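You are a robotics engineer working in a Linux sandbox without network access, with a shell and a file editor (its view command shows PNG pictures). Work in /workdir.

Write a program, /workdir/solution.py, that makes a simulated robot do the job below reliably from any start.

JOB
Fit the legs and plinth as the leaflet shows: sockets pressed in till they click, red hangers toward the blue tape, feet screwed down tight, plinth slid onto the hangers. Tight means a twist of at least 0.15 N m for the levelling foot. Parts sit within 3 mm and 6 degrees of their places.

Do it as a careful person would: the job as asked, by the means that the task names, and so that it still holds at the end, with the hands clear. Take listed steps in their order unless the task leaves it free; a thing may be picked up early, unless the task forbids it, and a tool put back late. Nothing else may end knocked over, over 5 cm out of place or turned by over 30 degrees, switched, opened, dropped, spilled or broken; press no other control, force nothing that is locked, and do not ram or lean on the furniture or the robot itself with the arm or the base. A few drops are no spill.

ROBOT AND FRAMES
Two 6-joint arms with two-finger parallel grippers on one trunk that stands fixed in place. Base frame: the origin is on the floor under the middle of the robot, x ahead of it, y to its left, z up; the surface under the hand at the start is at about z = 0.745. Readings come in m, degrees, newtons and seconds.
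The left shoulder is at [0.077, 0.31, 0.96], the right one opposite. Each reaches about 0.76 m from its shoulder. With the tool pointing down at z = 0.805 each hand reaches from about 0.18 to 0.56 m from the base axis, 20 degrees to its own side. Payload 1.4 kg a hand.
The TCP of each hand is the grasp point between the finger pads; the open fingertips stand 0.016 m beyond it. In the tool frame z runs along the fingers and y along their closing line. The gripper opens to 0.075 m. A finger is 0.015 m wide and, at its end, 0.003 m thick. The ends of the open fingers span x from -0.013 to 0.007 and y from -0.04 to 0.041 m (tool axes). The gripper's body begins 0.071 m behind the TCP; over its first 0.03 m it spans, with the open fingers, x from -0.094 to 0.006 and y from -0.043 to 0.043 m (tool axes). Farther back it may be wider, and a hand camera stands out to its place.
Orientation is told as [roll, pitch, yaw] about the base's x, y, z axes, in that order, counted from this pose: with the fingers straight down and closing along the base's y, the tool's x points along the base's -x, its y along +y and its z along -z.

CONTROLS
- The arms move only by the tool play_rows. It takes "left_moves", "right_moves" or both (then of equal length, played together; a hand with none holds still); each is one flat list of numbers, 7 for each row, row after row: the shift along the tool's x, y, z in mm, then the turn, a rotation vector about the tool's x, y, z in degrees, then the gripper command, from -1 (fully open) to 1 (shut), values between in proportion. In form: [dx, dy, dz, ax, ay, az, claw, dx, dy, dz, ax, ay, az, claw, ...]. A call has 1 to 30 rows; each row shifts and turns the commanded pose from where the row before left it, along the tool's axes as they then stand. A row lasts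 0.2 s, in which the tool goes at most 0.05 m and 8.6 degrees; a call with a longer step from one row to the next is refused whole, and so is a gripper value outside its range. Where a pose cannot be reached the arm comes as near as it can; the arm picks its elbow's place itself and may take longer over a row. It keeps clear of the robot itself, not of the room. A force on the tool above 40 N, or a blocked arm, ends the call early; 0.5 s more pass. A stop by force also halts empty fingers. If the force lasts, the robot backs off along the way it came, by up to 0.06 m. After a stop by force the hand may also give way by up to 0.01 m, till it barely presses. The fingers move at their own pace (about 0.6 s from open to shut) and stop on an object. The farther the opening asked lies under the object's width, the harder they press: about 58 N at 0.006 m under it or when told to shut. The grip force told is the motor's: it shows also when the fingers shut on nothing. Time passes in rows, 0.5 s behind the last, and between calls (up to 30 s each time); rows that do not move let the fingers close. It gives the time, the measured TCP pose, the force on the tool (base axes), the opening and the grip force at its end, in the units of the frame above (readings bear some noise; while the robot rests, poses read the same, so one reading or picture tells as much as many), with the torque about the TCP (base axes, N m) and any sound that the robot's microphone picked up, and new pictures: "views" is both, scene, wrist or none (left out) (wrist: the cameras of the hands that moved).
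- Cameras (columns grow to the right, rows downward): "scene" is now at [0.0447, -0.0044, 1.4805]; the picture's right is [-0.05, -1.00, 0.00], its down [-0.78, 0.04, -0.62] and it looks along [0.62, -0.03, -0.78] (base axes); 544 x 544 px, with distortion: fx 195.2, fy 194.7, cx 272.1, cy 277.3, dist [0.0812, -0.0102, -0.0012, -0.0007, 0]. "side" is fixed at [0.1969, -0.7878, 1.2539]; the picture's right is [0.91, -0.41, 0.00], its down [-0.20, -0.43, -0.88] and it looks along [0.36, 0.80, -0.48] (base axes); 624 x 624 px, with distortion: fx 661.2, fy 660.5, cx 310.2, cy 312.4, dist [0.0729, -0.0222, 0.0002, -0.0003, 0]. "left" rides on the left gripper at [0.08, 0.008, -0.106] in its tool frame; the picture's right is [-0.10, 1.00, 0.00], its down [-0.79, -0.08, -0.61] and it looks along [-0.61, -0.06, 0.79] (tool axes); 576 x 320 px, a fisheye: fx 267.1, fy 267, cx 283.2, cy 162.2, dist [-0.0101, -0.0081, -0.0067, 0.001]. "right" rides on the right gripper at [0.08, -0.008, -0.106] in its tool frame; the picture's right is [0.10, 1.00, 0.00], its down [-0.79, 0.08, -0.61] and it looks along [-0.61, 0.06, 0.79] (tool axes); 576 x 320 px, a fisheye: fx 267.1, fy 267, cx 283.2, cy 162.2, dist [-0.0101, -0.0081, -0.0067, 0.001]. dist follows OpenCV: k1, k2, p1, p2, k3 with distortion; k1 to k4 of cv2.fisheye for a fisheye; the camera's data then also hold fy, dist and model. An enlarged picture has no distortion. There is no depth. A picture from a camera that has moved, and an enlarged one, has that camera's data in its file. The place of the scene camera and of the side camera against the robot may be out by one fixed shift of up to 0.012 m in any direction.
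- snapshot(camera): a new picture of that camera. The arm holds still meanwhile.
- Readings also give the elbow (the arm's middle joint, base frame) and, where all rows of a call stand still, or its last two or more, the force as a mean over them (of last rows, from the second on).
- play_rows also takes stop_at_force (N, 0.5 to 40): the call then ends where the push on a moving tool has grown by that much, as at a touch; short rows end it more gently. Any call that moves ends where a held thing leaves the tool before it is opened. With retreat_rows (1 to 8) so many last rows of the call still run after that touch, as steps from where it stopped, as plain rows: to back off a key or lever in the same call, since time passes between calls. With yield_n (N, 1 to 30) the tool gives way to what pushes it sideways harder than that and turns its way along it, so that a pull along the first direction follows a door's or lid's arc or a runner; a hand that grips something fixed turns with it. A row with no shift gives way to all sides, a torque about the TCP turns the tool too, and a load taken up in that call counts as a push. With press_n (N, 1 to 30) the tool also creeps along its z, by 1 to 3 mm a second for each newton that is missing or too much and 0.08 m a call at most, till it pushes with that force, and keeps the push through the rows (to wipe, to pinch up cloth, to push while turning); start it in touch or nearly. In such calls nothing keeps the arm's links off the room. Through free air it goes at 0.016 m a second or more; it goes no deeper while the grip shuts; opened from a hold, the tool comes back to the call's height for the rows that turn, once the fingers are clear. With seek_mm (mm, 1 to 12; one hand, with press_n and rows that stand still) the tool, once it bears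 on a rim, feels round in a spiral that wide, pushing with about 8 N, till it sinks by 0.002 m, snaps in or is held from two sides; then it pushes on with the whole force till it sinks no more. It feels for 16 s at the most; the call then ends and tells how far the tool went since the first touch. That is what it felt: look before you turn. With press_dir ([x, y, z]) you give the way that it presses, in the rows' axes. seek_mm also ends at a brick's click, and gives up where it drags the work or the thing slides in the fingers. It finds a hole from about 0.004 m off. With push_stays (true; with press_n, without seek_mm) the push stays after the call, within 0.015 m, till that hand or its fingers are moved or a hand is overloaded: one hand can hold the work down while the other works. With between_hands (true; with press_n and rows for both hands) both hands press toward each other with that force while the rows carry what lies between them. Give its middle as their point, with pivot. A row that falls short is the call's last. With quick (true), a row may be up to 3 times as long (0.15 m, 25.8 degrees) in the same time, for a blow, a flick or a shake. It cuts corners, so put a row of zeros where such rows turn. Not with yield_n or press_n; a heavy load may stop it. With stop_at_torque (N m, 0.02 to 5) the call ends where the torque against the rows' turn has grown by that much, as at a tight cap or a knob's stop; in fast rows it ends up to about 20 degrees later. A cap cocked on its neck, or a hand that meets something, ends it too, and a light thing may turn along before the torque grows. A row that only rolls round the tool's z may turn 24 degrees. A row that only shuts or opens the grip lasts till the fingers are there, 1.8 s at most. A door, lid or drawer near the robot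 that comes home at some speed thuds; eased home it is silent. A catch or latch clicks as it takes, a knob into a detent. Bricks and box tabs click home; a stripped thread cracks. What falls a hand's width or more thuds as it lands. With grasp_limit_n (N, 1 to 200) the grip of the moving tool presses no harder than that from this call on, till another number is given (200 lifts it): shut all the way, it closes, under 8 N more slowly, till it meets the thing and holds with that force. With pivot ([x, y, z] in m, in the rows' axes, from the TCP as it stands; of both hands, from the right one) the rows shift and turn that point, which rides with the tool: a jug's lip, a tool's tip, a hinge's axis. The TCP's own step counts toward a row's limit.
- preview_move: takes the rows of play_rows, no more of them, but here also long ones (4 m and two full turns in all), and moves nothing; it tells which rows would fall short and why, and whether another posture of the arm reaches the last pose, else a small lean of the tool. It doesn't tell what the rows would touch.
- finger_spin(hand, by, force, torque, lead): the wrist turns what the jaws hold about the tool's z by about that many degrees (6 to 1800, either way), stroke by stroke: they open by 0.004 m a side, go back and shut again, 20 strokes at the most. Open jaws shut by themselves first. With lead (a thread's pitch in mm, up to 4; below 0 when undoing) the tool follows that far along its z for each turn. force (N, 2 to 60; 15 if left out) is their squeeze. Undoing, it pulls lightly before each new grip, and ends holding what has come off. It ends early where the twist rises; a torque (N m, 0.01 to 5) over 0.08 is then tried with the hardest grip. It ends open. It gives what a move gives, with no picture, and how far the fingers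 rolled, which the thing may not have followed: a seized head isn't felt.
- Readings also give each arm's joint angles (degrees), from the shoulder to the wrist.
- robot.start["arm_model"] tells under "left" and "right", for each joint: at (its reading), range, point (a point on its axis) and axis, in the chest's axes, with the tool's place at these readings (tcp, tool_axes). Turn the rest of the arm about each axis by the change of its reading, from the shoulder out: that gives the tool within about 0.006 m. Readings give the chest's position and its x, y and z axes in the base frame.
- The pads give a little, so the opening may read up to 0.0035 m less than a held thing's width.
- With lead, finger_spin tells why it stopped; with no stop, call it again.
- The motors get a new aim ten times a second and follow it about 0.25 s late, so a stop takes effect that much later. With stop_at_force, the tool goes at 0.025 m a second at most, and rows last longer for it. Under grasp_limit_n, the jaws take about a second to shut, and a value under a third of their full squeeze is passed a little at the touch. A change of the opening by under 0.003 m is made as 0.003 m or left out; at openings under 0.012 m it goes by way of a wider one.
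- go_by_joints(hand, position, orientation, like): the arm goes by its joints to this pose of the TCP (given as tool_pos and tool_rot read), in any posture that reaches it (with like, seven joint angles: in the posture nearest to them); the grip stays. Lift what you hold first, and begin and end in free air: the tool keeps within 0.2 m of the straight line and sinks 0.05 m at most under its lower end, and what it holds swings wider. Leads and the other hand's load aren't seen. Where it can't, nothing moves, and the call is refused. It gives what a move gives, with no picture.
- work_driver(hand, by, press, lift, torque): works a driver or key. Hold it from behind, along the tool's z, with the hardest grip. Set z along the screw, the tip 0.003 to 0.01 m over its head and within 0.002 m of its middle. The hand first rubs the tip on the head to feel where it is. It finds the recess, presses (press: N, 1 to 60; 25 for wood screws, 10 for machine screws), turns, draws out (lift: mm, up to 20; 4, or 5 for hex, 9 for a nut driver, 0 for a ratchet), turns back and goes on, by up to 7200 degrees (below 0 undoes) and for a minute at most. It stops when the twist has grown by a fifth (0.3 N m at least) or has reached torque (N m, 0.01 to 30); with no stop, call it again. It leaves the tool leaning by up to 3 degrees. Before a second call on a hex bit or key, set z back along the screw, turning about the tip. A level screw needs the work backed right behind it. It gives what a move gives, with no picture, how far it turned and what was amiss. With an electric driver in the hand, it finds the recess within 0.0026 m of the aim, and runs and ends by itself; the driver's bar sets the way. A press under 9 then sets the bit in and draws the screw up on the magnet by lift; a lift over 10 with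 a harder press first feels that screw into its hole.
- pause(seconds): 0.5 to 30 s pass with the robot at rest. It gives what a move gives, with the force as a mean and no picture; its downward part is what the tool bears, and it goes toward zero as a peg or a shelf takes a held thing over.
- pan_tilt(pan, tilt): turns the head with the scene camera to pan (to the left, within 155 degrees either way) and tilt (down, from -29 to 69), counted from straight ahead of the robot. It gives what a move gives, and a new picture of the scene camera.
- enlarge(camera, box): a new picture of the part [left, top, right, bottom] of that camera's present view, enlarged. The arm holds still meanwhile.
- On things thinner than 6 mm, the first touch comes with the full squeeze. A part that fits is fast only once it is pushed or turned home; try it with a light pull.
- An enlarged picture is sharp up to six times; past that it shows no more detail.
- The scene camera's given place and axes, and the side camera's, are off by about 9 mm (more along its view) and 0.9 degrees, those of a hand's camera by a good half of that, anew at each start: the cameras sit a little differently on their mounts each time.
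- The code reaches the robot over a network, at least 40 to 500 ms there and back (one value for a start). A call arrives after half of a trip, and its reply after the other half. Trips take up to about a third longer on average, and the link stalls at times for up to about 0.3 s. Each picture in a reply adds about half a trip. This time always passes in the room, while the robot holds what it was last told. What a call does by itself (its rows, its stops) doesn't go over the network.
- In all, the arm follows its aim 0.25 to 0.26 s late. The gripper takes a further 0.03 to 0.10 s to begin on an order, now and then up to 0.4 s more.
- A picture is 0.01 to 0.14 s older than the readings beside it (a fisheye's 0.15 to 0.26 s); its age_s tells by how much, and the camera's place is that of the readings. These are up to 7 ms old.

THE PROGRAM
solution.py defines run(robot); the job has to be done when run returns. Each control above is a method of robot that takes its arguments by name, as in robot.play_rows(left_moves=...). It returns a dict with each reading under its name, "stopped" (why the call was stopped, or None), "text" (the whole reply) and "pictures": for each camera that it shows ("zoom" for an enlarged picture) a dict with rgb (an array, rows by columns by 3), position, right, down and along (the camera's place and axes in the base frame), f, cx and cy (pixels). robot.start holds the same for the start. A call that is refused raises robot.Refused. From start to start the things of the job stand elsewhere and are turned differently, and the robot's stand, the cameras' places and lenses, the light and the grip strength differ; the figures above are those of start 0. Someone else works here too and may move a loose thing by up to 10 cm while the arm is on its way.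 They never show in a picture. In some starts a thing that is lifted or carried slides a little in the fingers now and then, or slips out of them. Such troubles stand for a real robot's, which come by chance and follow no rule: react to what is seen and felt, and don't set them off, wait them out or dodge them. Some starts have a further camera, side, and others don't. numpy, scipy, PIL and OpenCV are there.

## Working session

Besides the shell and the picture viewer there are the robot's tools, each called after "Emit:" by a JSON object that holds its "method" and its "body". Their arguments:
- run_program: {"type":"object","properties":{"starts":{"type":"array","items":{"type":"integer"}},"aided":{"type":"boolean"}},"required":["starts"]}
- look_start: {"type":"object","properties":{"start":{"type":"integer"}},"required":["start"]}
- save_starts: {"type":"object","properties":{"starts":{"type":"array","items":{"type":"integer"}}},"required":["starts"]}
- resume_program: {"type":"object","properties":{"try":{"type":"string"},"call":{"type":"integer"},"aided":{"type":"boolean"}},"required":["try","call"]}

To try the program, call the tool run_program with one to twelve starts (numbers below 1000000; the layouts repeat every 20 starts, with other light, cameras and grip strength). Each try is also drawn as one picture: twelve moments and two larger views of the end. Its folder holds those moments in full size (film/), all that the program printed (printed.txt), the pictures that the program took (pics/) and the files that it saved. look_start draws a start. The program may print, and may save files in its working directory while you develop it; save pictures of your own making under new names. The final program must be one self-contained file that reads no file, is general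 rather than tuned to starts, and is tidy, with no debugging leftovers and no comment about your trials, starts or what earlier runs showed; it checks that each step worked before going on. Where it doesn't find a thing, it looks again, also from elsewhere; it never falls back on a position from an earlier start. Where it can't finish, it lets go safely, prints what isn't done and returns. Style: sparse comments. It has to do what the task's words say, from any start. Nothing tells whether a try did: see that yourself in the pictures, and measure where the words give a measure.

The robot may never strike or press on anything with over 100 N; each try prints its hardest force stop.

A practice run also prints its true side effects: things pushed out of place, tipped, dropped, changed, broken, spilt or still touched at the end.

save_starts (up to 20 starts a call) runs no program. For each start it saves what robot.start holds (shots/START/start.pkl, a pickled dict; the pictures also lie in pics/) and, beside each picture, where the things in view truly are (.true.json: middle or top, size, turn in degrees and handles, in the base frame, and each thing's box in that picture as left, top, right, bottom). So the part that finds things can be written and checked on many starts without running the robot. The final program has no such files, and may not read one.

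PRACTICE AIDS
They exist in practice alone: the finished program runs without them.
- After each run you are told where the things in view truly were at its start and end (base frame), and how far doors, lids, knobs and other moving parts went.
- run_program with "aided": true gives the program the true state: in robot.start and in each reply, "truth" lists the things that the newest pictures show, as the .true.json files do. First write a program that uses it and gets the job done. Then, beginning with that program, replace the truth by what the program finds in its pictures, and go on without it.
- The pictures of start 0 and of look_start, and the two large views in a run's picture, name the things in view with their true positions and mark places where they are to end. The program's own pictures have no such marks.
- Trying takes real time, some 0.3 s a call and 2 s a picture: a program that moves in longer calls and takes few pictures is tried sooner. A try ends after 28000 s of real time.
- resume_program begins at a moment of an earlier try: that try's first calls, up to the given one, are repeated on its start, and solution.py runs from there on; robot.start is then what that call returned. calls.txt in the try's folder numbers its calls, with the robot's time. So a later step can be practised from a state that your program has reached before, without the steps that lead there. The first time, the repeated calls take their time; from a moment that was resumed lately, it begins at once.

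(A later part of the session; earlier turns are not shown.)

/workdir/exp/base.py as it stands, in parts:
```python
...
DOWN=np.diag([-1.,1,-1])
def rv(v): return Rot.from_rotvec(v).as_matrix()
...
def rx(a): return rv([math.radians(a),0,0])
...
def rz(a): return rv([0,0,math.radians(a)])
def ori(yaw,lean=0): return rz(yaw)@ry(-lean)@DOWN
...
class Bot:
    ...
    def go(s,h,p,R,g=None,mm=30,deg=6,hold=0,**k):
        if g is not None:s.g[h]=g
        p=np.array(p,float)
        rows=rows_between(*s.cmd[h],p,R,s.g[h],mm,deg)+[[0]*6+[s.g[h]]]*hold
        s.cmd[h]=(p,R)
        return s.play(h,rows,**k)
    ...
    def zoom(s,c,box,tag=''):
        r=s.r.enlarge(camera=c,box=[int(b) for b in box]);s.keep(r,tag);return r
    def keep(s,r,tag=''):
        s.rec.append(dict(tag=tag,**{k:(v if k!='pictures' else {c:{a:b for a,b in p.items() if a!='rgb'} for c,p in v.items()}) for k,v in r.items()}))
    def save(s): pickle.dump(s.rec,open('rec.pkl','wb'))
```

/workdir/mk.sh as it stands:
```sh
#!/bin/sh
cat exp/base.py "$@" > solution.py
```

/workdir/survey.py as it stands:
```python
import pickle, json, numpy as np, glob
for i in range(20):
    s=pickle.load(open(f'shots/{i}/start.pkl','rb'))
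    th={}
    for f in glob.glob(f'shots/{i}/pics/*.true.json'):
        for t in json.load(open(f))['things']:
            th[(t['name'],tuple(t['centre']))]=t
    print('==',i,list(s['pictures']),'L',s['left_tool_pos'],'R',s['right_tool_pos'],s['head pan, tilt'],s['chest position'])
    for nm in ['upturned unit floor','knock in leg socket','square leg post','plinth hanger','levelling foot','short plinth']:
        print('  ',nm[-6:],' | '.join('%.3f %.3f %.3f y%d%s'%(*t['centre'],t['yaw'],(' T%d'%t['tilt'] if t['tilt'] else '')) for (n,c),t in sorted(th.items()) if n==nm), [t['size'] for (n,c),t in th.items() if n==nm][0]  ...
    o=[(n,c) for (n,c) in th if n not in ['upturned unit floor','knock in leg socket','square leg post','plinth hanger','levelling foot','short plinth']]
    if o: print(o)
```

Emit:
{"method": "run_program", "body": {"starts": [0], "aided": true}}

```text
start 0: the program ran to its end; ended at 117 s after 128 calls; force stops 0; side effects: none; picture: runs/003_start0/film.png
truly, at the start (base frame, m): upturned unit floor middle [0.517, -0.01, 0.765], turned -94.0 degrees; square leg post middle [0.562, 0.248, 0.793], turned -9.0 degrees; square leg post middle [0.431, 0.195, 0.793], turned 44.0 degrees; square leg post middle [0.526, 0.348, 0.793], turned 71.0 degrees; square leg post middle [0.356, 0.234, 0.793], turned -1.0 degrees; plinth hanger middle [0.383, -0.244, 0.762], turned -170.0 degrees; plinth hanger middle [0.453, -0.301, 0.762], turned -27.0 degrees; short plinth middle [0.497, -0.404, 0.798], turned 179.0 degrees; knock in leg socket middle [0.352, 0.385, 0.768], turned 53.0 degrees; knock in leg socket middle [0.645, 0.336, 0.772], turned -64.0 degrees; knock in leg socket middle [0.428, 0.286, 0.772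], turned -30.0 degrees; knock in leg socket middle [0.642, 0.256, 0.772], turned -154.0 degrees; levelling foot middle [0.599, -0.224, 0.769], turned -91.0 degrees; levelling foot middle [0.357, -0.317, 0.768], turned 0.0 degrees; levelling foot middle [0.519, -0.223, 0.769], turned -91.0 degrees; levelling foot middle [0.518, -0.303, 0.769], turned -91.0 degrees
truly, at the end (base frame, m): upturned unit floor middle [0.517, -0.01, 0.765], turned -94.0 degrees; square leg post middle [0.562, 0.248, 0.793], turned -9.0 degrees; square leg post middle [0.431, 0.195, 0.793], turned 44.0 degrees; square leg post middle [0.526, 0.348, 0.793], turned 71.0 degrees; square leg post middle [0.356, 0.234, 0.793], turned -1.0 degrees; plinth hanger middle [0.383, -0.244, 0.762], turned -170.0 degrees; plinth hanger middle [0.453, -0.301, 0.762], turned -27.0 degrees; short plinth middle [0.497, -0.404, 0.798], turned 179.0 degrees; knock in leg socket middle [0.352, 0.385, 0.768], turned 53.0 degrees; knock in leg socket middle [0.645, 0.336, 0.772], turned -64.0 degrees; knock in leg socket middle [0.428, 0.286, 0.772], turned -30.0 degrees; knock in leg socket middle [0.642, 0.256, 0.772], turned -154.0 degrees; levelling foot middle [0.599, -0.224, 0.769], turned -91.0 degrees; levelling foot middle [0.357, -0.317, 0.768], turned 0.0 degrees; levelling foot middle [0.519, -0.223, 0.769], turned -91.0 degrees; levelling foot middle [0.518, -0.303, 0.769], turned -91.0 degrees
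2 -0.3  4.5] [0.1, -0.2, -0.1] [26.2, 42.6, 0.0, 63.3, 73.9, 90.0, 26.4] [-0.1, 0.2, 0.7]
2 [0. 0. 1.] [ 1.2 -1.7  2.7] [0.0, -0.1, -0.3] [26.1, 42.5, 0.0, 63.8, 73.5, 90.0, 26.3] [5.0, 3.4, 0.3]
2 [0. 0. 0.] [-0.3  0.1  1.3] [0.0, -0.1, -0.1] [26.4, 42.6, 0.0, 64.1, 73.3, 90.0, 26.5] [1.4, -0.4, 0.6]
2 [ 0.  0. -1.] [0.  0.4 1. ] [0.0, -0.1, -0.1] [26.4, 42.6, 0.0, 64.1, 73.2, 90.0, 26.5] [-1.1, -0.1, 0.1]
2 [ 0.  0. -2.] [0.2 0.1 1.1] [0.0, -0.1, -0.1] [26.3, 42.6, 0.0, 64.1, 73.2, 90.0, 26.5] [-0.6, -0.1, 0.5]
2 [ 0.  0. -3.] [0.8 0.3 0.6] [0.1, -0.3, -0.1] [26.3, 42.6, 0.0, 64.1, 73.0, 90.0, 26.5] [0.2, -0.5, 0.2]
2 [ 0.  0. -4.] [0.8 0.3 0.6] [0.1, -0.3, -0.1] [26.3, 42.6, 0.0, 64.1, 73.0, 90.0, 26.5] [-0.3, 0.5, 0.4]
2 [ 0.  0. -5.] [ 0.  -0.3 -2.2] [0.0, -0.1, -0.2] [26.3, 42.6, 0.0, 64.8, 72.5, 90.0, 26.5] [0.2, 0.8, 1.1]
2 [ 0.  0. -6.] [ 0.2  0.5 -2.7] [0.0, -0.1, -0.1] [26.4, 42.6, 0.0, 64.9, 72.3, 90.0, 26.5] [-1.5, -1.8, 0.3]
2 [ 0.  0. -7.] [ 0.5 -0.1 -3.8] [0.0, -0.2, -0.2] [26.3, 42.6, 0.0, 65.2, 72.1, 90.0, 26.5] [0.4, -0.8, -0.1]
2 [ 0.  0. -8.] [ 0.2  0.8 -4.9] [0.1, -0.3, -0.1] [26.4, 42.6, 0.0, 65.4, 71.7, 90.0, 26.5] [5.7, 2.8, 0.9]
2 [ 0.  0. -9.] [ 0.3  0.1 -5.9] [0.0, -0.1, -0.1] [26.3, 42.7, 0.0, 65.4, 71.7, 90.0, 26.5] [-0.9, -1.0, 1.1]
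2 [  0.   0. -10.] [ 0.8  0.3 -6. ] [0.1, -0.3, -0.1] [26.3, 42.7, 0.0, 65.5, 71.5, 90.0, 26.5] [-0.5, 0.5, 0.3]
2 [ 0.  0. -9.] [ 0.6  0.7 -6.5] [0.1, -0.2, -0.1] [26.4, 42.7, 0.0, 65.6, 71.4, 90.0, 26.5] [0.4, 0.0, -0.3]
2 [ 0.  0. -8.] [ 1.3 -0.6 -5.9] [0.0, -0.2, -0.3] [26.2, 42.7, 0.0, 65.4, 71.6, 90.0, 26.5] [3.0, 2.3, 0.3]
2 [ 0.  0. -7.] [ 0.5 -0.1 -5.8] [0.0, -0.1, -0.2] [26.3, 42.7, 0.0, 65.5, 71.7, 90.0, 26.5] [0.3, 0.0, 0.2]
2 [ 0.  0. -6.] [ 0.3 -0.1 -5.4] [0.0, -0.1, -0.1] [26.3, 42.8, 0.0, 65.3, 71.9, 90.0, 26.5] [-2.1, -0.9, -0.5]
2 [ 0.  0. -5.] [ 0.3  0.1 -5.3] [0.0, 0.0, -0.1] [26.3, 42.7, 0.0, 65.3, 71.9, 90.0, 26.5] [0.2, -0.4, -0.7]
2 [ 0.  0. -4.] [-0.5 -0.5 -4.9] [-0.1, 0.1, -0.2] [26.3, 42.7, 0.0, 65.2, 72.2, 90.0, 26.5] [0.6, 0.0, -0.8]
2 [ 0.  0. -3.] [-1.  -0.7 -4.4] [-0.2, 0.2, -0.2] [26.3, 42.7, 0.0, 65.2, 72.3, 90.0, 26.5] [-0.3, 0.2, -0.7]
2 [ 0.  0. -2.] [-1.  -0.3 -3.3] [-0.1, 0.2, -0.1] [26.4, 42.7, 0.0, 65.0, 72.6, 90.0, 26.5] [-0.3, -0.1, 0.4]
2 [ 0.  0. -1.] [-1.8 -0.2 -3.1] [-0.2, 0.3, -0.1] [26.4, 42.7, 0.0, 64.9, 72.8, 90.0, 26.5] [-5.2, -3.5, -2.2]
2 [0. 0. 0.] [-0.5 -0.1 -0.8] [-0.1, 0.1, -0.1] [26.4, 42.7, 0.0, 64.4, 73.1, 90.0, 26.5] [-0.6, -0.8, -1.3]
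```

```bash
cd /workdir; head -75 runs/003_start0/printed.txt | cut -c1-150; ls runs/003_start0 runs/003_start0/pics
```

```text
clock: 3.4
left_tool_pos: [0.0994, 0.5282, 0.9787]
left_tool_rot: [0.2, -0.2, 79.7]
left_ft_force: [0.8, 0.0, -0.7]
left_ft_torque: [-0.04, 0.03, -0.03]
left_width: 0.075
left_grip_force: 0.1
left_joint angles: [-80.0, 0.5, 0.0, 104.3, 75.0, 90.2, -0.3]
left_elbow: [0.064, 0.3221, 1.2241]
right_tool_pos: [0.2862, -0.1707, 1.0298]
right_tool_rot: [0.2, 0.2, 0.0]
right_ft_force: [-0.1, 0.2, 0.2]
right_ft_torque: [-0.01, -0.01, 0.01]
right_width: 0.075
right_grip_force: 0.0
right_joint angles: [25.4, 7.0, 0.0, 85.9, 87.2, 89.7, 25.4]
right_elbow: [0.107, -0.2779, 1.2219]
left joints allow a turn about the tool's z of: [120.0, -120.0]
chest position: [0.0001, -0.0, 0.9599]
chest axes: [[1.0, 0.0, 0.0], [0.0, 1.0, 0.0], [0.0, 0.0, 1.0]]
head pan, tilt: [-2.8, 51.7]
(array([-0.6, -1.8, -1.3]), array([ 0.2,  0.2, -0.3]))
still (array([0.1, 0. , 0. ]), array([0., 0., 0.]))
still (array([0.1, 0. , 0. ]), array([0., 0., 0.]))
still (array([0.1, 0. , 0. ]), array([0., 0., 0.]))
(array([0.3, 0. , 2.7]), array([ 0.3, -0. , -0.1])) [26.2, 42.5, 0.0, 63.8, 73.5, 89.7, 26.3] [4.4, 2.5, 1.1]
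(array([-0.4,  1.3,  2.4]), array([ 0.1, -0.1, -0.1])) [0.0, -0.3, 0.1]
0 [1. 0. 0.] [0.7 0.7 2.5] [0.1, -0.2, -0.2] [26.4, 42.6, 0.0, 63.8, 73.4, 90.0, 26.5] [0.8, -0.3, 0.5]
0 [2. 0. 0.] [1.4 0.3 2.4] [0.0, -0.1, -0.2] [26.3, 42.9, 0.0, 63.3, 73.7, 90.0, 26.5] [-3.7, -1.7, -1.2]
0 [3. 0. 0.] [2.3 1.3 2.5] [0.1, -0.1, -0.2] [26.3, 43.2, 0.0, 62.8, 73.9, 90.0, 26.5] [-1.8, -1.1, -0.2]
0 [4. 0. 0.] [3.9 0.5 2.1] [0.0, -0.1, -0.1] [26.2, 43.6, 0.0, 62.2, 74.1, 90.0, 26.3] [-2.4, -0.2, -0.9]
0 [5. 0. 0.] [4.  0.5 2.1] [0.1, -0.1, -0.1] [26.2, 43.6, 0.0, 62.2, 74.1, 90.0, 26.3] [-2.2, -0.6, 0.1]
0 [6. 0. 0.] [5.6 0.7 2.4] [0.1, -0.1, -0.1] [26.1, 44.0, 0.0, 61.5, 74.4, 90.0, 26.2] [-2.3, -0.5, -1.2]
0 [7. 0. 0.] [6.8 1.5 1.4] [0.1, -0.1, -0.1] [26.1, 44.3, 0.0, 61.1, 74.5, 90.0, 26.2] [-2.6, -0.1, -1.0]
0 [8. 0. 0.] [7.3 1.5 1.8] [0.0, -0.1, -0.1] [26.1, 44.5, 0.0, 60.7, 74.7, 90.0, 26.2] [-6.0, -2.9, -0.6]
0 [9. 0. 0.] [8.2 1.1 1.2] [0.0, -0.1, -0.1] [26.0, 44.8, 0.0, 60.2, 74.9, 90.0, 26.1] [-7.4, -2.8, -2.2]
0 [10.  0.  0.] [8.6 1.6 1.5] [0.1, -0.2, -0.1] [26.0, 44.8, 0.0, 60.1, 74.8, 90.0, 26.1] [-1.0, -0.6, -0.4]
0 [9. 0. 0.] [8.6 1.6 1.5] [0.1, -0.2, -0.1] [26.0, 44.8, 0.0, 60.1, 74.8, 90.0, 26.1] [-1.2, -1.0, -1.1]
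0 [8. 0. 0.] [7.5 1.2 0.2] [0.0, 0.0, -0.1] [26.0, 44.8, 0.0, 60.6, 74.7, 90.0, 26.1] [1.5, 0.7, 1.1]
0 [7. 0. 0.] [ 6.4  0.9 -1.3] [-0.1, 0.2, 0.0] [26.1, 44.7, 0.0, 61.0, 74.5, 90.0, 26.1] [3.8, 1.9, 0.6]
0 [6. 0. 0.] [ 5.7  0.7 -1.3] [-0.2, 0.3, 0.0] [26.1, 44.6, 0.0, 61.2, 74.5, 90.0, 26.1] [1.8, 0.0, 0.7]
0 [5. 0. 0.] [ 5.2  0.9 -1.4] [-0.2, 0.3, 0.0] [26.1, 44.6, 0.0, 61.3, 74.5, 90.0, 26.1] [2.2, 1.4, -0.2]
0 [4. 0. 0.] [ 3.6 -0.1 -1.2] [-0.2, 0.4, 0.0] [26.1, 44.1, 0.0, 62.1, 74.2, 90.0, 26.1] [2.5, 0.7, 0.0]
0 [3. 0. 0.] [ 3.1 -0.1 -1.2] [-0.2, 0.4, 0.0] [26.2, 44.0, 0.0, 62.3, 74.1, 90.0, 26.1] [1.5, 1.2, 0.4]
0 [2. 0. 0.] [ 1.6 -0.3 -1.2] [-0.2, 0.4, 0.0] [26.2, 43.6, 0.0, 63.0, 73.9, 90.0, 26.2] [2.3, 0.4, 0.1]
0 [1. 0. 0.] [ 0.2 -0.8 -2.2] [-0.2, 0.4, 0.0] [26.3, 43.2, 0.0, 64.0, 73.3, 90.0, 26.2] [2.0, 1.3, 0.2]
0 [0. 0. 0.] [ 0.1 -0.4 -2.3] [-0.2, 0.4, 0.0] [26.3, 43.2, 0.0, 64.0, 73.3, 90.0, 26.3] [1.8, 0.2, 0.3]
0 [-1.  0.  0.] [-0.7 -0.8 -1. ] [-0.1, 0.2, 0.0] [26.3, 42.8, 0.0, 64.3, 73.2, 90.0, 26.3] [5.5, 2.8, 0.8]
0 [-2.  0.  0.] [-1.7 -0.3 -0.9] [-0.2, 0.3, -0.1] [26.4, 42.6, 0.0, 64.6, 73.1, 90.0, 26.4] [2.3, 1.0, 0.1]
0 [-3.  0.  0.] [-2.6 -1.1 -1.8] [-0.2, 0.3, -0.1] [26.4, 42.3, 0.0, 65.3, 72.7, 90.0, 26.4] [3.5, 1.2, 0.2]
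0 [-4.  0.  0.] [-2.7 -0.9 -2. ] [-0.2, 0.3, -0.1] [26.4, 42.3, 0.0, 65.3, 72.7, 90.0, 26.4] [1.4, 0.6, 0.6]
0 [-5.  0.  0.] [-4.6 -1.1 -1.5] [-0.2, 0.3, -0.1] [26.5, 41.9, 0.0, 65.9, 72.5, 90.0, 26.5] [4.5, 1.9, 0.1]
0 [-6.  0.  0.] [-5.6 -2.  -1.7] [-0.2, 0.4, -0.1] [26.4, 41.5, 0.0, 66.6, 72.3, 90.0, 26.5] [1.7, 0.5, 0.5]
0 [-7.  0.  0.] [-7.1 -1.3 -1.7] [-0.2, 0.4, -0.1] [26.6, 41.3, 0.0, 67.0, 72.1, 90.0, 26.7] [1.8, -0.2, 0.7]
0 [-8.  0.  0.] [-8.1 -1.1 -1.7] [-0.2, 0.3, -0.1] [26.6, 41.1, 0.0, 67.4, 71.9, 90.0, 26.7] [2.1, 0.1, -1.5]
0 [-9.  0.  0.] [-8.5 -0.9 -1.3] [-0.2, 0.3, -0.1] [26.7, 40.9, 0.0, 67.7, 71.9, 90.0, 26.8] [1.5, 0.3, -0.1]
0 [-10.   0.   0.] [-9.8 -0.5 -1.7] [-0.2, 0.3, -0.1] [26.8, 40.7, 0.0, 68.1, 71.6, 90.0, 27.0] [4.0, 2.1, 1.5]
0 [-9.  0.  0.] [-9.4 -0.1 -1.2] [-0.1, 0.3, -0.1] [26.9, 40.7, 0.0, 67.8, 71.7, 90.0, 27.0] [-2.9, -2.3, -1.9]
0 [-8.  0.  0.] [-8.1 -0.8  0.1] [-0.1, 0.1, -0.2] [26.7, 40.8, 0.0, 67.5, 71.9, 90.0, 26.9] [-4.4, -1.9, -0.4]
0 [-7.  0.  0.] [-6.6  1.1  1.6] [0.1, -0.2, -0.1] [26.8, 40.9, 0.0, 66.9, 72.0, 90.0, 27.0] [0.6, 1.2, 1.0]
0 [-6.  0.  0.] [-5.8  0.9  0.7] [0.0, -0.1, -0.2] [26.8, 41.2, 0.0, 66.6, 72.1, 90.0, 27.0] [-1.3, -1.6, 0.6]
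0 [-5.  0.  0.] [-5.2  1.4  1.9] [0.1, -0.1, -0.2] [26.8, 41.3, 0.0, 66.1, 72.4, 90.0, 27.0] [-0.7, -0.9, -0.5]
0 [-4.  0.  0.] [-4.1  0.9  1.9] [0.1, -0.1, -0.2] [26.7, 41.6, 0.0, 65.6, 72.7, 90.0, 26.9] [-5.1, -2.1, -0.6]
0 [-3.  0.  0.] [-3.2  1.5  1.6] [0.0, -0.1, -0.2] [26.7, 41.9, 0.0, 65.2, 72.9, 90.0, 26.8] [-7.0, -3.7, -1.9]
0 [-2.  0.  0.] [-2.   0.9  1. ] [0.0, -0.1, -0.1] [26.6, 42.1, 0.0, 65.0, 72.9, 90.0, 26.7] [-6.4, -3.0, -2.0]
0 [-1.  0.  0.] [-1.9  1.   1.2] [0.0, -0.1, -0.1] [26.6, 42.1, 0.0, 65.0, 72.8, 90.0, 26.7] [-2.3, -0.5, 0.0]
0 [0. 0. 0.] [-0.9  1.1  1.1] [0.0, -0.1, -0.1] [26.5, 42.4, 0.0, 64.5, 73.0, 90.0, 26.6] [-1.9, -0.5, -0.4]
1 [0. 1. 0.] [-0.1  2.   1.4] [0.1, -0.2, -0.1] [26.6, 42.6, 0.0, 64.0, 73.2, 90.0, 26.7] [-4.9, -2.6, -1.0]
1 [0. 2. 0.] [0.1 1.9 1.5] [0.1, -0.2, -0.1] [26.6, 42.6, 0.0, 64.0, 73.2, 90.0, 26.6] [-2.7, -1.1, -0.4]
1 [0. 3. 0.] [0.2 3.  1.6] [0.1, -0.2, -0.1] [26.7, 42.8, 0.0, 63.6, 73.4, 90.0, 26.7] [-1.3, -0.8, 0.2]
1 [0. 4. 0.] [0.  4.7 1.3] [0.1, -0.1, -0.1] [26.9, 43.1, 0.0, 63.2, 73.6, 90.0, 26.9] [-5.4, -4.4, -2.0]
1 [0. 5. 0.] [0.8 5.  0.7] [0.0, -0.1, -0.1] [26.9, 43.3, 0.0, 62.9, 73.7, 90.0, 26.9] [-6.4, -4.0, -1.8]
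1 [0. 6. 0.] [1.5 6.  1.1] [0.1, -0.1, -0.1] [27.0, 43.6, 0.0, 62.3, 73.9, 90.0, 27.0] [-2.5, -0.8, 0.1]
1 [0. 7. 0.] [1.4 6.9 1.4] [0.0, -0.1, -0.1] [27.0, 43.7, 0.0, 62.2, 74.0, 90.0, 27.2] [-7.4, -3.2, -1.4]
1 [0. 8. 0.] [0.9 8.1 1.8] [0.1, -0.2, 0.0] [27.2, 43.6, 0.0, 62.1, 74.0, 90.0, 27.3] [-0.5, -1.2, 0.1]
runs/003_start0:
calls.txt
film
film.png
pics
printed.txt
rec.pkl
solution.py

runs/003_start0/pics:
000_left.json
000_left.png
000_right.json
000_right.png
000_scene.json
000_scene.png
000_side.json
000_side.png
148_right.json
148_right.png
149_zoom.json
149_zoom.png
```

View /workdir/runs/003_start0/pics/148_right.png

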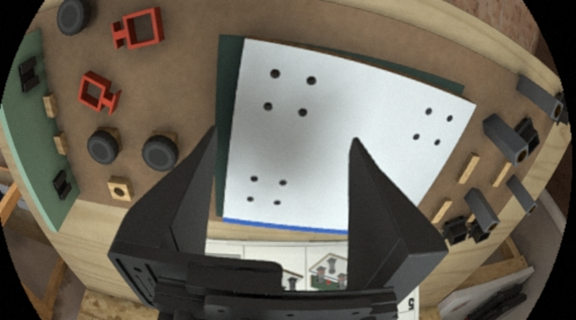

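View /workdir/runs/003_start0/pics/149_zoom.png

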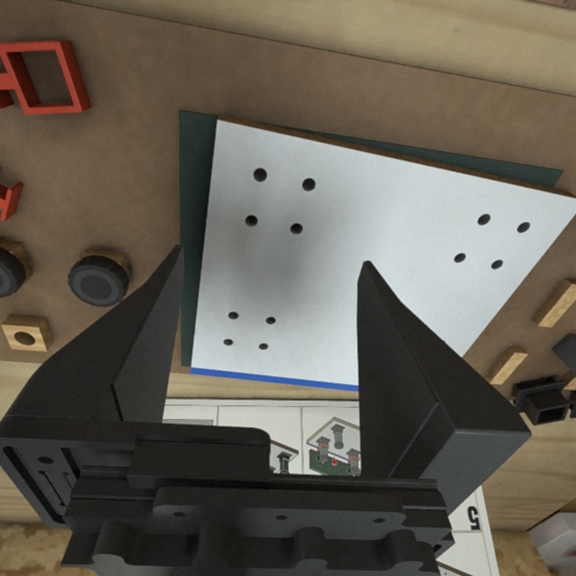

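```bash
cd /workdir; cat runs/003_start0/pics/149_zoom.json; python3 -c "
import pickle
r=pickle.load(open('runs/003_start0/rec.pkl','rb'))
print(r[1].keys()); print(r[1]['text'][:600]); print(r[0]['truth'] if 'truth' in r[0] else None)" | cut -c1-900
```

```text
{"position": [0.3398, -0.1075, 1.0068], "right": [-0.0953, 0.9954, -0.002], "down": [0.7875, 0.0767, 0.6115], "along": [0.6089, 0.0567, -0.7912], "f": 344.6, "cx": 270.8, "cy": 293.5, "age_s": 0.194}dict_keys(['tag', 'stopped', 'text', '1.29 times; it has an f, cx and cy of its own', 'truth', 'pictures'])
1.29 times; it has an f, cx and cy of its own
[{'name': 'upturned unit floor', 'centre': [0.517, -0.01, 0.765], 'size': [0.268, 0.24, 0.018], 'yaw': -94.0, 'tilt': 0, 'foot_top_z': [0.756, 0.774]}, {'name': 'square leg post', 'centre': [0.562, 0.248, 0.793], 'size': [0.026, 0.026, 0.078], 'yaw': -9.0, 'tilt': 0, 'foot_top_z': [0.754, 0.832]}, {'name': 'square leg post', 'centre': [0.431, 0.195, 0.793], 'size': [0.026, 0.026, 0.078], 'yaw': 44.0, 'tilt': 0, 'foot_top_z': [0.754, 0.832]}, {'name': 'square leg post', 'centre': [0.526, 0.348, 0.793], 'size': [0.026, 0.026, 0.078], 'yaw': 71.0, 'tilt': 0, 'foot_top_z': [0.754, 0.832]}, {'name': 'square leg post', 'centre': [0.356, 0.234, 0.793], 'size': [0.026, 0.026, 0.078], 'yaw': -1.0, 'tilt': 0, 'foot_top_z': [0.754, 0.832]}, {'name': 'plinth hanger', 'centre': [0.383, -0.244, 0.762], 'size': [0.035, 0.05, 0.016], 'yaw': -170.0, 'tilt': 0, 'foot_top_z': [0.754, 0.77]}, {'name': 'plin
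```

```bash
cd /workdir; cat >> exp/base.py <<'E'
BASE={'left':np.array([.06,.3,.96]),'right':np.array([.06,-.3,.96])}
FORE=math.hypot(.245,.06);FA=math.atan2(.06,.245)
def ik(h,p,R):
    w=np.asarray(p)-R@[.044,0,.1663]-BASE[h]
    a=math.atan2(w[1],w[0]);Q=rv([0,0,-a])@R;z=Q[:,2]
    side=math.asin(np.clip(z[1],-1,1));lean=math.atan2(z[0],-z[2])
    r=math.hypot(w[0],w[1])-.02-.074*math.sin(lean);v=w[2]+.074*math.cos(lean)
    d=math.hypot(r,v)
    if d>.264+FORE-1e-4: return None
    up=math.atan2(v,r)+math.acos(np.clip((.264**2+d*d-FORE**2)/(2*.264*d),-1,1))
    fo=math.atan2(v-.264*math.sin(up),r-.264*math.cos(up))
    q2=math.pi/2-up;q4=math.pi/2+(FA-fo)-q2;q5=math.pi-lean-q2-q4
    N=(rv([0,-lean,0])@rv([side,0,0])@DOWN).T@Q
    roll=math.atan2(N[1,0],N[0,0])
    return np.degrees([a,q2,q4,q5,side,roll])
def proj(pic,P):
    P=np.atleast_2d(P)-pic['position'];c=np.stack([P@pic['right'],P@pic['down'],P@pic['along']],1)
    x,y=c[:,0]/c[:,2],c[:,1]/c[:,2];m=pic.get('model')
    if m=='fisheye':
        r=np.hypot(c[:,0],c[:,1]);t=np.arctan2(r,c[:,2]);k=pic['dist'];s=t*(1+k[0]*t**2+k[1]*t**4+k[2]*t**6+k[3]*t**8)/np.maximum(r,1e-9);x,y=c[:,0]*s,c[:,1]*s
    elif m=='radial':
        k=pic['dist'];r2=x*x+y*y;s=1+k[0]*r2+k[1]*r2*r2;x,y=x*s+2*k[2]*x*y+k[3]*(r2+2*x*x),y*s+k[2]*(r2+2*y*y)+2*k[3]*x*y
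    return np.stack([pic['f']*x+pic['cx'],pic.get('fy',pic['f'])*y+pic['cy']],1)
def box_of(pic,P,pad=0):
    u=proj(pic,P);H,W=pic['rgb'].shape[:2]
    return [max(0,u[:,0].min()-pad),max(0,u[:,1].min()-pad),min(W,u[:,0].max()+pad),min(H,u[:,1].max()+pad)]
E
cat > exp/e2.py <<'E'
def run(robot):
    b=Bot(robot);rng=np.random.default_rng(1)
    b.go('left',[.1,.53,.98],ori(80));b.go('right',[.1,-.53,.98],ori(-80))
    r=robot.snapshot(camera='scene');b.keep(r,'scene');sc=r['pictures']['scene']
    fl=[t for t in r['truth'] if 'floor' in t['name']][0];c=np.array(fl['centre'])+[0,0,.009]
    u=proj(sc,c)[0];b.zoom('scene',[u[0]-48,u[1]-48,u[0]+48,u[1]+48],'sb')
    for h,sg in(('right',-1),('left',1)):
        b.go(h,[.3,sg*.25,.97],ori(0))
        n=0
        while n<20:
            p=np.array([c[0]+rng.uniform(-.16,.02),c[1]+sg*rng.uniform(-.05,.15),rng.uniform(.87,.98)])
            R=rz(-sg*20+rng.uniform(-50,50))@rx(rng.uniform(-12,12))@ori(0,rng.uniform(-5,35))
            q=ik(h,p,R)
            if q is None or abs(q[3])>84 or abs(q[5])>100 or q[2]<25: continue
            n+=1
            r=b.go(h,p,R,hold=2);b.keep(r,'mv');print(np.round(q,1),r[h+'_joint angles'])
            r=robot.snapshot(camera=h);b.keep(r,'snap')
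            b.zoom(h,[138,0,438,260],'z')
        b.go(h,[.3,sg*.25,.97],ori(0));b.go(h,[.1,sg*.53,.98],ori(sg*80))
    b.save()
E
./mk.sh exp/e2.py
```

```text
(no output)
```

Emit:
{"method": "run_program", "body": {"starts": [0,8], "aided": true}}

```text
start 0: the program ran to its end; ended at 148 s after 130 calls; force stops 0; side effects: none; picture: runs/004_start0/film.png
truly, at the start (base frame, m): upturned unit floor middle [0.517, -0.01, 0.765], turned -94.0 degrees; square leg post middle [0.562, 0.248, 0.793], turned -9.0 degrees; square leg post middle [0.431, 0.195, 0.793], turned 44.0 degrees; square leg post middle [0.526, 0.348, 0.793], turned 71.0 degrees; square leg post middle [0.356, 0.234, 0.793], turned -1.0 degrees; plinth hanger middle [0.383, -0.244, 0.762], turned -170.0 degrees; plinth hanger middle [0.453, -0.301, 0.762], turned -27.0 degrees; short plinth middle [0.497, -0.404, 0.798], turned 179.0 degrees; knock in leg socket middle [0.352, 0.385, 0.768], turned 53.0 degrees; knock in leg socket middle [0.645, 0.336, 0.772], turned -64.0 degrees; knock in leg socket middle [0.428, 0.286, 0.772], turned -30.0 degrees; knock in leg socket middle [0.642, 0.256, 0.772], turned -154.0 degrees; levelling foot middle [0.599, -0.224, 0.769], turned -91.0 degrees; levelling foot middle [0.357, -0.317, 0.768], turned 0.0 degrees; levelling foot middle [0.519, -0.223, 0.769], turned -91.0 degrees; levelling foot middle [0.518, -0.303, 0.769], turned -91.0 degrees
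truly, at the end (base frame, m): upturned unit floor middle [0.517, -0.01, 0.765], turned -94.0 degrees; square leg post middle [0.562, 0.248, 0.793], turned -9.0 degrees; square leg post middle [0.431, 0.195, 0.793], turned 44.0 degrees; square leg post middle [0.526, 0.348, 0.793], turned 71.0 degrees; square leg post middle [0.356, 0.234, 0.793], turned -1.0 degrees; plinth hanger middle [0.383, -0.244, 0.762], turned -170.0 degrees; plinth hanger middle [0.453, -0.301, 0.762], turned -27.0 degrees; short plinth middle [0.497, -0.404, 0.798], turned 179.0 degrees; knock in leg socket middle [0.352, 0.385, 0.768], turned 53.0 degrees; knock in leg socket middle [0.645, 0.336, 0.772], turned -64.0 degrees; knock in leg socket middle [0.428, 0.286, 0.772], turned -30.0 degrees; knock in leg socket middle [0.642, 0.256, 0.772], turned -154.0 degrees; levelling foot middle [0.599, -0.224, 0.769], turned -91.0 degrees; levelling foot middle [0.357, -0.317, 0.768], turned 0.0 degrees; levelling foot middle [0.519, -0.223, 0.769], turned -91.0 degrees; levelling foot middle [0.518, -0.303, 0.769], turned -91.0 degrees
 88.1, -20.2]
[ 41.2  47.6  40.4  80.6  12.1 -12.6] [41.1, 48.3, 0.0, 38.6, 81.8, 78.3, -12.6]
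[ 35.5  20.4  85.2  57.9   0.3 -31.9] [35.8, 20.9, 0.0, 84.1, 58.7, 89.6, -31.3]
[ 33.3  46.7  50.9  62.4 -25.4  57.5] [33.5, 46.5, 0.0, 50.3, 62.8, 115.1, 57.1]
[32.6 24.1 90.  54.5  5.7 -9. ] [32.3, 24.1, 0.0, 89.8, 54.4, 84.6, -8.8]
[23.  40.7 55.3 75.  -3.9 16.1] [23.2, 40.4, 0.0, 55.1, 75.2, 93.9, 16.1]
[ 45.5  35.7  74.6  59.4 -15.6  42. ] [45.7, 35.0, 0.0, 75.2, 59.1, 105.7, 42.0]
[ 18.1  37.   63.2  52.   16.  -23.2] [18.3, 36.7, 0.0, 63.2, 51.8, 74.2, -23.0]
[ 26.9  47.7  54.8  76.8   0.9 -20. ] [26.9, 47.4, 0.0, 54.9, 76.7, 89.2, -20.0]
[ 30.2  48.   55.8  50.5   2.4 -25.9] [30.0, 48.1, 0.0, 55.1, 51.0, 88.0, -26.0]
[ 37.   15.6 110.2  20.8   7.3 -15.7] [37.1, 15.8, 0.0, 109.4, 21.3, 83.0, -15.8]
[ 30.2  24.5  89.3  37.9 -17.2  24.2] [30.5, 24.2, 0.0, 89.5, 37.6, 107.3, 24.0]
[-27.8  21.6  83.9  63.9   2.2   6.8] [27.8, 21.2, 0.0, 84.8, 63.4, 92.1, -6.3]
[-38.4  51.4  55.2  70.7  12.7 -16.8] [38.1, 51.2, 0.0, 55.7, 70.1, 102.6, 16.4]
[-27.7  52.3  49.   65.3  -2.3 -49.2] [27.7, 52.3, 0.0, 49.1, 65.4, 88.0, 49.1]
[-28.6  31.6  87.9  46.2  -2.2  -3.9] [28.5, 31.7, 0.0, 88.2, 46.3, 87.9, 4.0]
[-47.6  34.2  70.8  58.2  11.7 -13.5] [47.5, 33.7, 0.0, 71.4, 58.0, 101.4, 13.2]
[-30.   12.1 102.2  50.5  12.2 -35.6] [30.0, 12.2, 0.0, 102.3, 50.6, 102.5, 35.3]
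[-48.4  17.1  96.6  34.5  12.7 -34.3] [47.9, 16.7, 0.0, 96.8, 34.7, 102.5, 34.1]
[-33.3  38.9  73.9  63.8  -4.2 -35.2] [33.1, 38.2, 0.0, 74.9, 63.3, 86.0, 35.0]
[-50.4  23.2  99.9  27.8  17.1 -30. ] [50.1, 23.3, 0.0, 100.0, 27.8, 106.7, 29.9]
[-38.4  39.   74.5  58.9  -2.4 -28.8] [38.4, 38.6, 0.0, 75.1, 58.3, 87.6, 28.8]
[-27.   55.5  45.2  81.9 -11.3   4.9] [27.0, 54.9, 0.0, 46.1, 81.3, 78.8, -4.6]
[-32.7  44.4  57.5  77.3  -6.  -51.1] [32.7, 44.5, 0.0, 57.7, 77.2, 84.0, 51.1]
[-35.7  42.3  63.6  73.6  -2.5 -53.1] [35.5, 42.6, 0.0, 64.1, 73.3, 87.2, 52.9]
[-36.   38.2  79.4  43.8  26.8 -40.3] [35.9, 38.3, 0.0, 79.6, 43.9, 116.7, 40.5]
[-20.6  38.   77.1  46.9 -30.5  38.9] [20.7, 37.4, 0.0, 77.9, 46.2, 59.7, -38.8]
[-16.9  46.1  56.8  71.5  -9.  -23. ] [17.0, 45.8, 0.0, 57.0, 71.4, 80.7, 22.5]
[-35.4  27.7  80.7  53.7   3.  -15.1] [35.3, 28.0, 0.0, 80.5, 53.7, 92.7, 15.2]
[-32.2  18.3  89.9  45.   -9.7   7.4] [32.3, 18.3, 0.0, 89.7, 45.4, 80.5, -7.4]
[-43.2  36.8  67.8  60.1   6.6 -24.6] [43.1, 36.4, 0.0, 68.5, 59.5, 96.4, 24.2]
[-28.9  30.4  83.1  62.2   5.7 -49.9] [29.0, 31.4, 0.0, 82.1, 62.5, 95.9, 49.6]

start 8: the program ran to its end; ended at 166 s after 130 calls; force stops 0; side effects: none; picture: runs/004_start8/film.png
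truly, at the start (base frame, m): upturned unit floor middle [0.458, -0.034, 0.765], turned -89.0 degrees; square leg post middle [0.399, 0.173, 0.793], turned -80.0 degrees; square leg post middle [0.295, 0.03, 0.793], turned -25.0 degrees; square leg post middle [0.565, 0.246, 0.793], turned -55.0 degrees; square leg post middle [0.521, 0.248, 0.793], turned -86.0 degrees; plinth hanger middle [0.297, -0.35, 0.762], turned -58.0 degrees; plinth hanger middle [0.385, -0.296, 0.762], turned 8.0 degrees; short plinth middle [0.449, -0.415, 0.798], turned -179.0 degrees; knock in leg socket middle [0.427, 0.39, 0.768], turned -33.0 degrees; knock in leg socket middle [0.417, 0.282, 0.773], turned -25.0 degrees; knock in leg socket middle [0.279, 0.311, 0.768], turned 84.0 degrees; knock in leg socket middle [0.538, 0.383, 0.768], turned -100.0 degrees; levelling foot middle [0.499, -0.226, 0.769], turned 12.0 degrees; levelling foot middle [0.585, -0.317, 0.768], turned -152.0 degrees; levelling foot middle [0.293, -0.238, 0.768], turned 57.0 degrees; levelling foot middle [0.459, -0.29, 0.769], turned -9.0 degrees
truly, at the end (base frame, m): upturned unit floor middle [0.458, -0.034, 0.765], turned -89.0 degrees; square leg post middle [0.399, 0.173, 0.793], turned -80.0 degrees; square leg post middle [0.295, 0.03, 0.793], turned -25.0 degrees; square leg post middle [0.565, 0.246, 0.793], turned -55.0 degrees; square leg post middle [0.521, 0.248, 0.793], turned -86.0 degrees; plinth hanger middle [0.297, -0.35, 0.762], turned -58.0 degrees; plinth hanger middle [0.385, -0.296, 0.762], turned 8.0 degrees; short plinth middle [0.449, -0.415, 0.798], turned -179.0 degrees; knock in leg socket middle [0.427, 0.39, 0.768], turned -33.0 degrees; knock in leg socket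 middle [0.417, 0.282, 0.773], turned -25.0 degrees; knock in leg socket middle [0.279, 0.311, 0.768], turned 84.0 degrees; knock in leg socket middle [0.538, 0.383, 0.768], turned -100.0 degrees; levelling foot middle [0.499, -0.226, 0.769], turned 12.0 degrees; levelling foot middle [0.585, -0.317, 0.768], turned -152.0 degrees; levelling foot middle [0.293, -0.238, 0.768], turned 57.0 degrees; levelling foot middle [0.459, -0.29, 0.769], turned -9.0 degrees
.1, 0.0, 122.1, 38.2, 89.2, -18.1]
[44.1 28.4 72.2 67.5 11.5 -9.8] [44.0, 28.0, 0.0, 73.1, 66.9, 79.0, -9.9]
[44.3 40.1 58.9 74.4  7.7  3.2] [44.2, 39.9, 0.0, 59.0, 74.5, 82.2, 3.0]
[ 38.1   6.8 102.1  54.6  -0.4 -29.4] [38.3, 7.1, 0.0, 101.9, 54.6, 90.6, -29.0]
[ 35.   29.5  79.   52.1 -26.   59.2] [35.0, 29.1, 0.0, 79.3, 52.0, 115.7, 59.0]
[15.6 36.1 65.3 73.1  4.8 21.5] [15.7, 35.8, 0.0, 65.2, 73.2, 85.5, 21.6]
[ 34.6  10.7 107.6  50.    5.3  -7. ] [34.7, 10.9, 0.0, 108.0, 49.6, 85.0, -7.1]
[ 36.8  52.7  46.7  71.8 -24.7  56.3] [36.8, 52.8, 0.0, 46.0, 72.6, 114.8, 56.2]
[37.  41.4 63.  61.9 -2.  25.1] [37.0, 42.2, 0.0, 62.4, 62.1, 92.4, 25.5]
[23.2 23.7 81.7 65.6 -3.9 16.3] [23.2, 23.9, 0.0, 81.7, 65.3, 94.0, 16.2]
[ 49.4  22.9  94.   53.9 -16.3  45.9] [49.4, 23.1, 0.0, 93.7, 54.0, 106.2, 45.9]
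[ 17.5  21.2  86.9  44.2  16.3 -23.8] [17.5, 21.0, 0.0, 87.0, 44.1, 74.1, -23.6]
[-34.4  57.4  42.8  77.9  -6.6 -13.4] [34.4, 56.6, 0.0, 44.0, 77.0, 83.5, 13.7]
[-31.2  37.6  72.   70.    1.1 -38. ] [31.2, 38.1, 0.0, 72.0, 70.0, 91.0, 37.8]
[-37.1  41.1  67.2  49.4  13.6 -51. ] [37.1, 40.6, 0.0, 67.6, 49.4, 103.5, 51.2]
[-55.4  21.9  99.3  43.1  30.7 -66. ] [55.3, 21.9, 0.0, 99.5, 43.1, 120.5, 65.6]
[-33.3  15.7 101.9  30.   -5.2   3.5] [33.5, 15.2, 0.0, 102.3, 29.7, 85.2, -3.3]
[-35.9  13.3  94.8  61.7   3.7  -1.2] [35.8, 13.4, 0.0, 95.1, 61.5, 93.7, 1.1]
[-45.4  43.9  68.5  66.5  12.9 -24. ] [45.5, 43.5, 0.0, 68.5, 66.5, 102.8, 24.0]
[-33.7  40.6  69.7  56.2  -0.9 -55.1] [33.9, 40.8, 0.0, 70.1, 55.8, 89.5, 54.9]
[-36.   23.7  99.8  42.1  -0.4 -11.1] [35.7, 24.3, 0.0, 99.5, 42.1, 89.7, 11.1]
[-55.7  30.3  76.7  57.9  14.  -21.5] [55.7, 30.0, 0.0, 77.0, 58.0, 103.5, 21.4]
[-39.4   5.2 110.   51.7  14.5 -45. ] [39.6, 5.8, 0.0, 109.7, 51.8, 104.7, 44.8]
[-57.7  14.1 100.2  36.2  17.5 -42.6] [57.8, 13.6, 0.0, 100.7, 36.0, 107.5, 43.0]
[-40.7  31.2  86.5  58.5  -3.7 -42.6] [40.9, 30.9, 0.0, 86.4, 58.4, 86.7, 42.8]
[-59.5  20.8 102.9  30.   21.3 -38.5] [59.5, 21.2, 0.0, 102.7, 30.2, 111.2, 38.5]
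[-46.   32.5  85.1  54.5  -1.4 -36.4] [46.3, 32.2, 0.0, 85.3, 54.3, 89.0, 36.6]
[-33.1  42.6  68.4  70.4 -11.6  -1.4] [33.4, 42.0, 0.0, 69.2, 69.9, 78.7, 1.7]
[-39.8  34.8  73.4  70.2  -5.8 -58.2] [39.8, 35.3, 0.0, 73.3, 70.1, 84.0, 57.9]
[-43.1  34.3  76.8  68.1  -2.5 -60.5] [43.2, 34.2, 0.0, 77.6, 67.7, 87.7, 60.6]
[-43.3  32.4  88.5  44.2  29.  -48.3] [43.5, 32.9, 0.0, 88.6, 43.9, 119.1, 48.4]
[-26.6  27.3  94.3  37.1 -28.5  32.4] [26.8, 26.9, 0.0, 94.6, 36.9, 61.9, -32.2]
```

```bash
cd /workdir; ls runs runs/004_start0/pics | head -30
```

```text
runs:
002_start0
003_start0
004_start0
004_start8

runs/004_start0/pics:
000_left.json
000_left.png
000_right.json
000_right.png
000_scene.json
000_scene.png
000_side.json
000_side.png
004_scene.json
004_scene.png
005_zoom.json
005_zoom.png
009_right.json
009_right.png
010_zoom.json
010_zoom.png
012_right.json
012_right.png
014_zoom.json
014_zoom.png
016_right.json
016_right.png
017_zoom.json
```

View /workdir/runs/004_start0/pics/005_zoom.png

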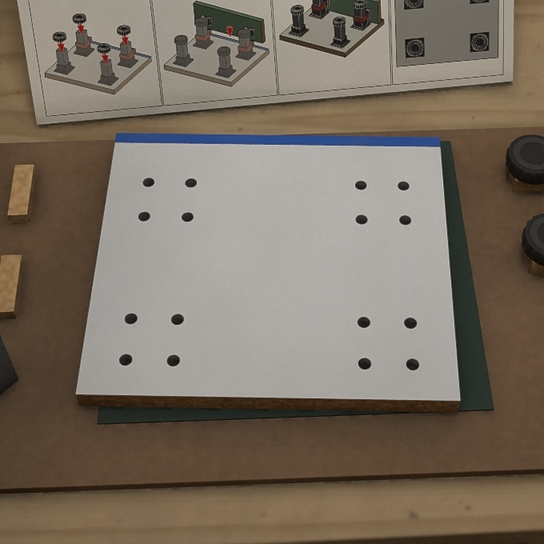

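View /workdir/runs/004_start0/pics/004_scene.png

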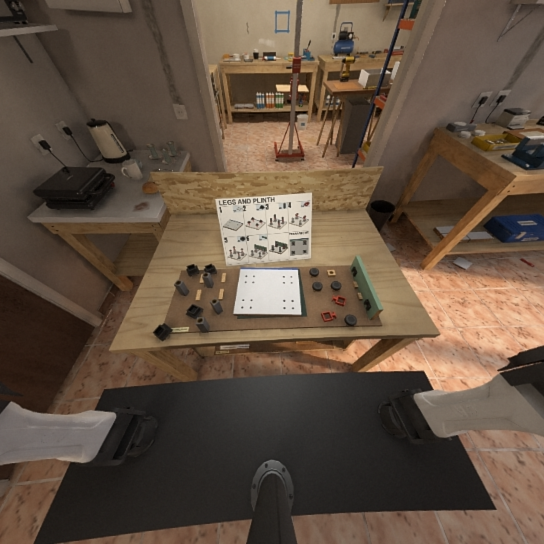

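```bash
cd /workdir; cat > dev.py <<'E'
import pickle, glob, json, re, os, numpy as np, cv2
exec(open('/workdir/exp/base.py').read())
def load(run):
    """records with their pictures, matched in order"""
    rec=pickle.load(open(f'runs/{run}/rec.pkl','rb'))
    fs=sorted([f for f in glob.glob(f'runs/{run}/pics/*.png') if not os.path.basename(f).startswith('000_')],key=lambda f:int(os.path.basename(f).split('_')[0]))
    i=0
    for r in rec:
        for c,p in r.get('pictures',{}).items():
            while not fs[i].endswith('_'+c+'.png'): i+=1
            p['rgb']=cv2.imread(fs[i])[:,:,::-1].copy();p['file']=fs[i];i+=1
    return rec
def holes(im):
    g=cv2.cvtColor(im,cv2.COLOR_RGB2GRAY).astype(np.float32)
    k=cv2.getStructuringElement(cv2.MORPH_ELLIPSE,(41,41))
    bg=cv2.morphologyEx(cv2.GaussianBlur(g,(0,0),1),cv2.MORPH_CLOSE,k)
    m=((g<.6*bg)&(bg>110)).astype(np.uint8)
    n,lab,st,ce=cv2.connectedComponentsWithStats(m)
    out=[]
    for i in range(1,n):
        x,y,w,h,a=st[i]
        if a<12 or a>1200 or a<.55*w*h or max(w,h)>2.6*min(w,h): continue
        out.append(ce[i])
    return np.array(out)
E
cat > t1.py <<'E'
from dev import *
rec=load('004_start0');p=rec[1]['pictures']['zoom'];im=p['rgb']
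g=cv2.cvtColor(im,cv2.COLOR_RGB2GRAY).astype(np.float32)
def edge(a,b,ch):
    a=np.array(a,float);b=np.array(b,float);d=(b-a)/np.linalg.norm(b-a);n=np.array([-d[1],d[0]]);pts=[]
    s=np.arange(-4,4.01,.1)
    for t in np.linspace(.08,.92,50):
        c=a+t*(b-a);q=(c+s[:,None]*n).astype(np.float32)
        v=cv2.remap(cv2.GaussianBlur(ch,(0,0),.8),q[:,0][None],q[:,1][None],cv2.INTER_CUBIC)[0]
        dv=np.abs(np.gradient(v))**2;pts.append(c+n*(dv@s/dv.sum()))
    l=cv2.fitLine(np.array(pts,np.float32),cv2.DIST_HUBER,0,.01,.01).ravel()
    return np.cross([l[2],l[3],1],[l[2]+l[0],l[3]+l[1],1])
C=[(116,133),(440,137),(460,402),(76,394)]
B=im[:,:,2].astype(np.float32)
L=[edge(C[i],C[(i+1)%4],B) for i in range(4)]
K=np.array([(lambda x:x[:2]/x[2])(np.cross(L[i-1],L[i])) for i in range(4)]);print(K)
H=cv2.getPerspectiveTransform(K.astype(np.float32),np.float32([[-134,120],[134,120],[134,-120],[-134,-120]]))
h=holes(im);h=h[(h[:,1]>150)&(h[:,1]<380)&(h[:,0]>100)&(h[:,0]<440)]
print(np.round(cv2.perspectiveTransform(h[None],H)[0],1))
print(cv2.perspectiveTransform(np.float32([[[280,144.5],[125-6.3,360],[125+6.3,360]]]),H))
E
python3 t1.py
```

```text
[[116.0068 132.4242]
 [439.1847 136.4682]
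 [460.1736 400.4659]
 [ 74.9185 394.0691]]
[[-102.1   68.3]
 [ -68.    68.3]
 [  68.    68.1]
 [ 102.    68.1]
 [-102.    34.5]
 [ -68.1   34.4]
 [  68.    34.4]
 [ 102.    34.3]
 [-102.   -58.3]
 [ -68.   -58.3]
 [  68.1  -58.3]
 [ 102.1  -58.4]
 [-102.1  -92.2]
 [ -67.9  -92. ]
 [  68.1  -92.2]
 [ 102.   -92.2]]
[[[   2.6342  109.1718]
  [-106.6066  -92.7206]
  [ -97.628   -92.5585]]]
```

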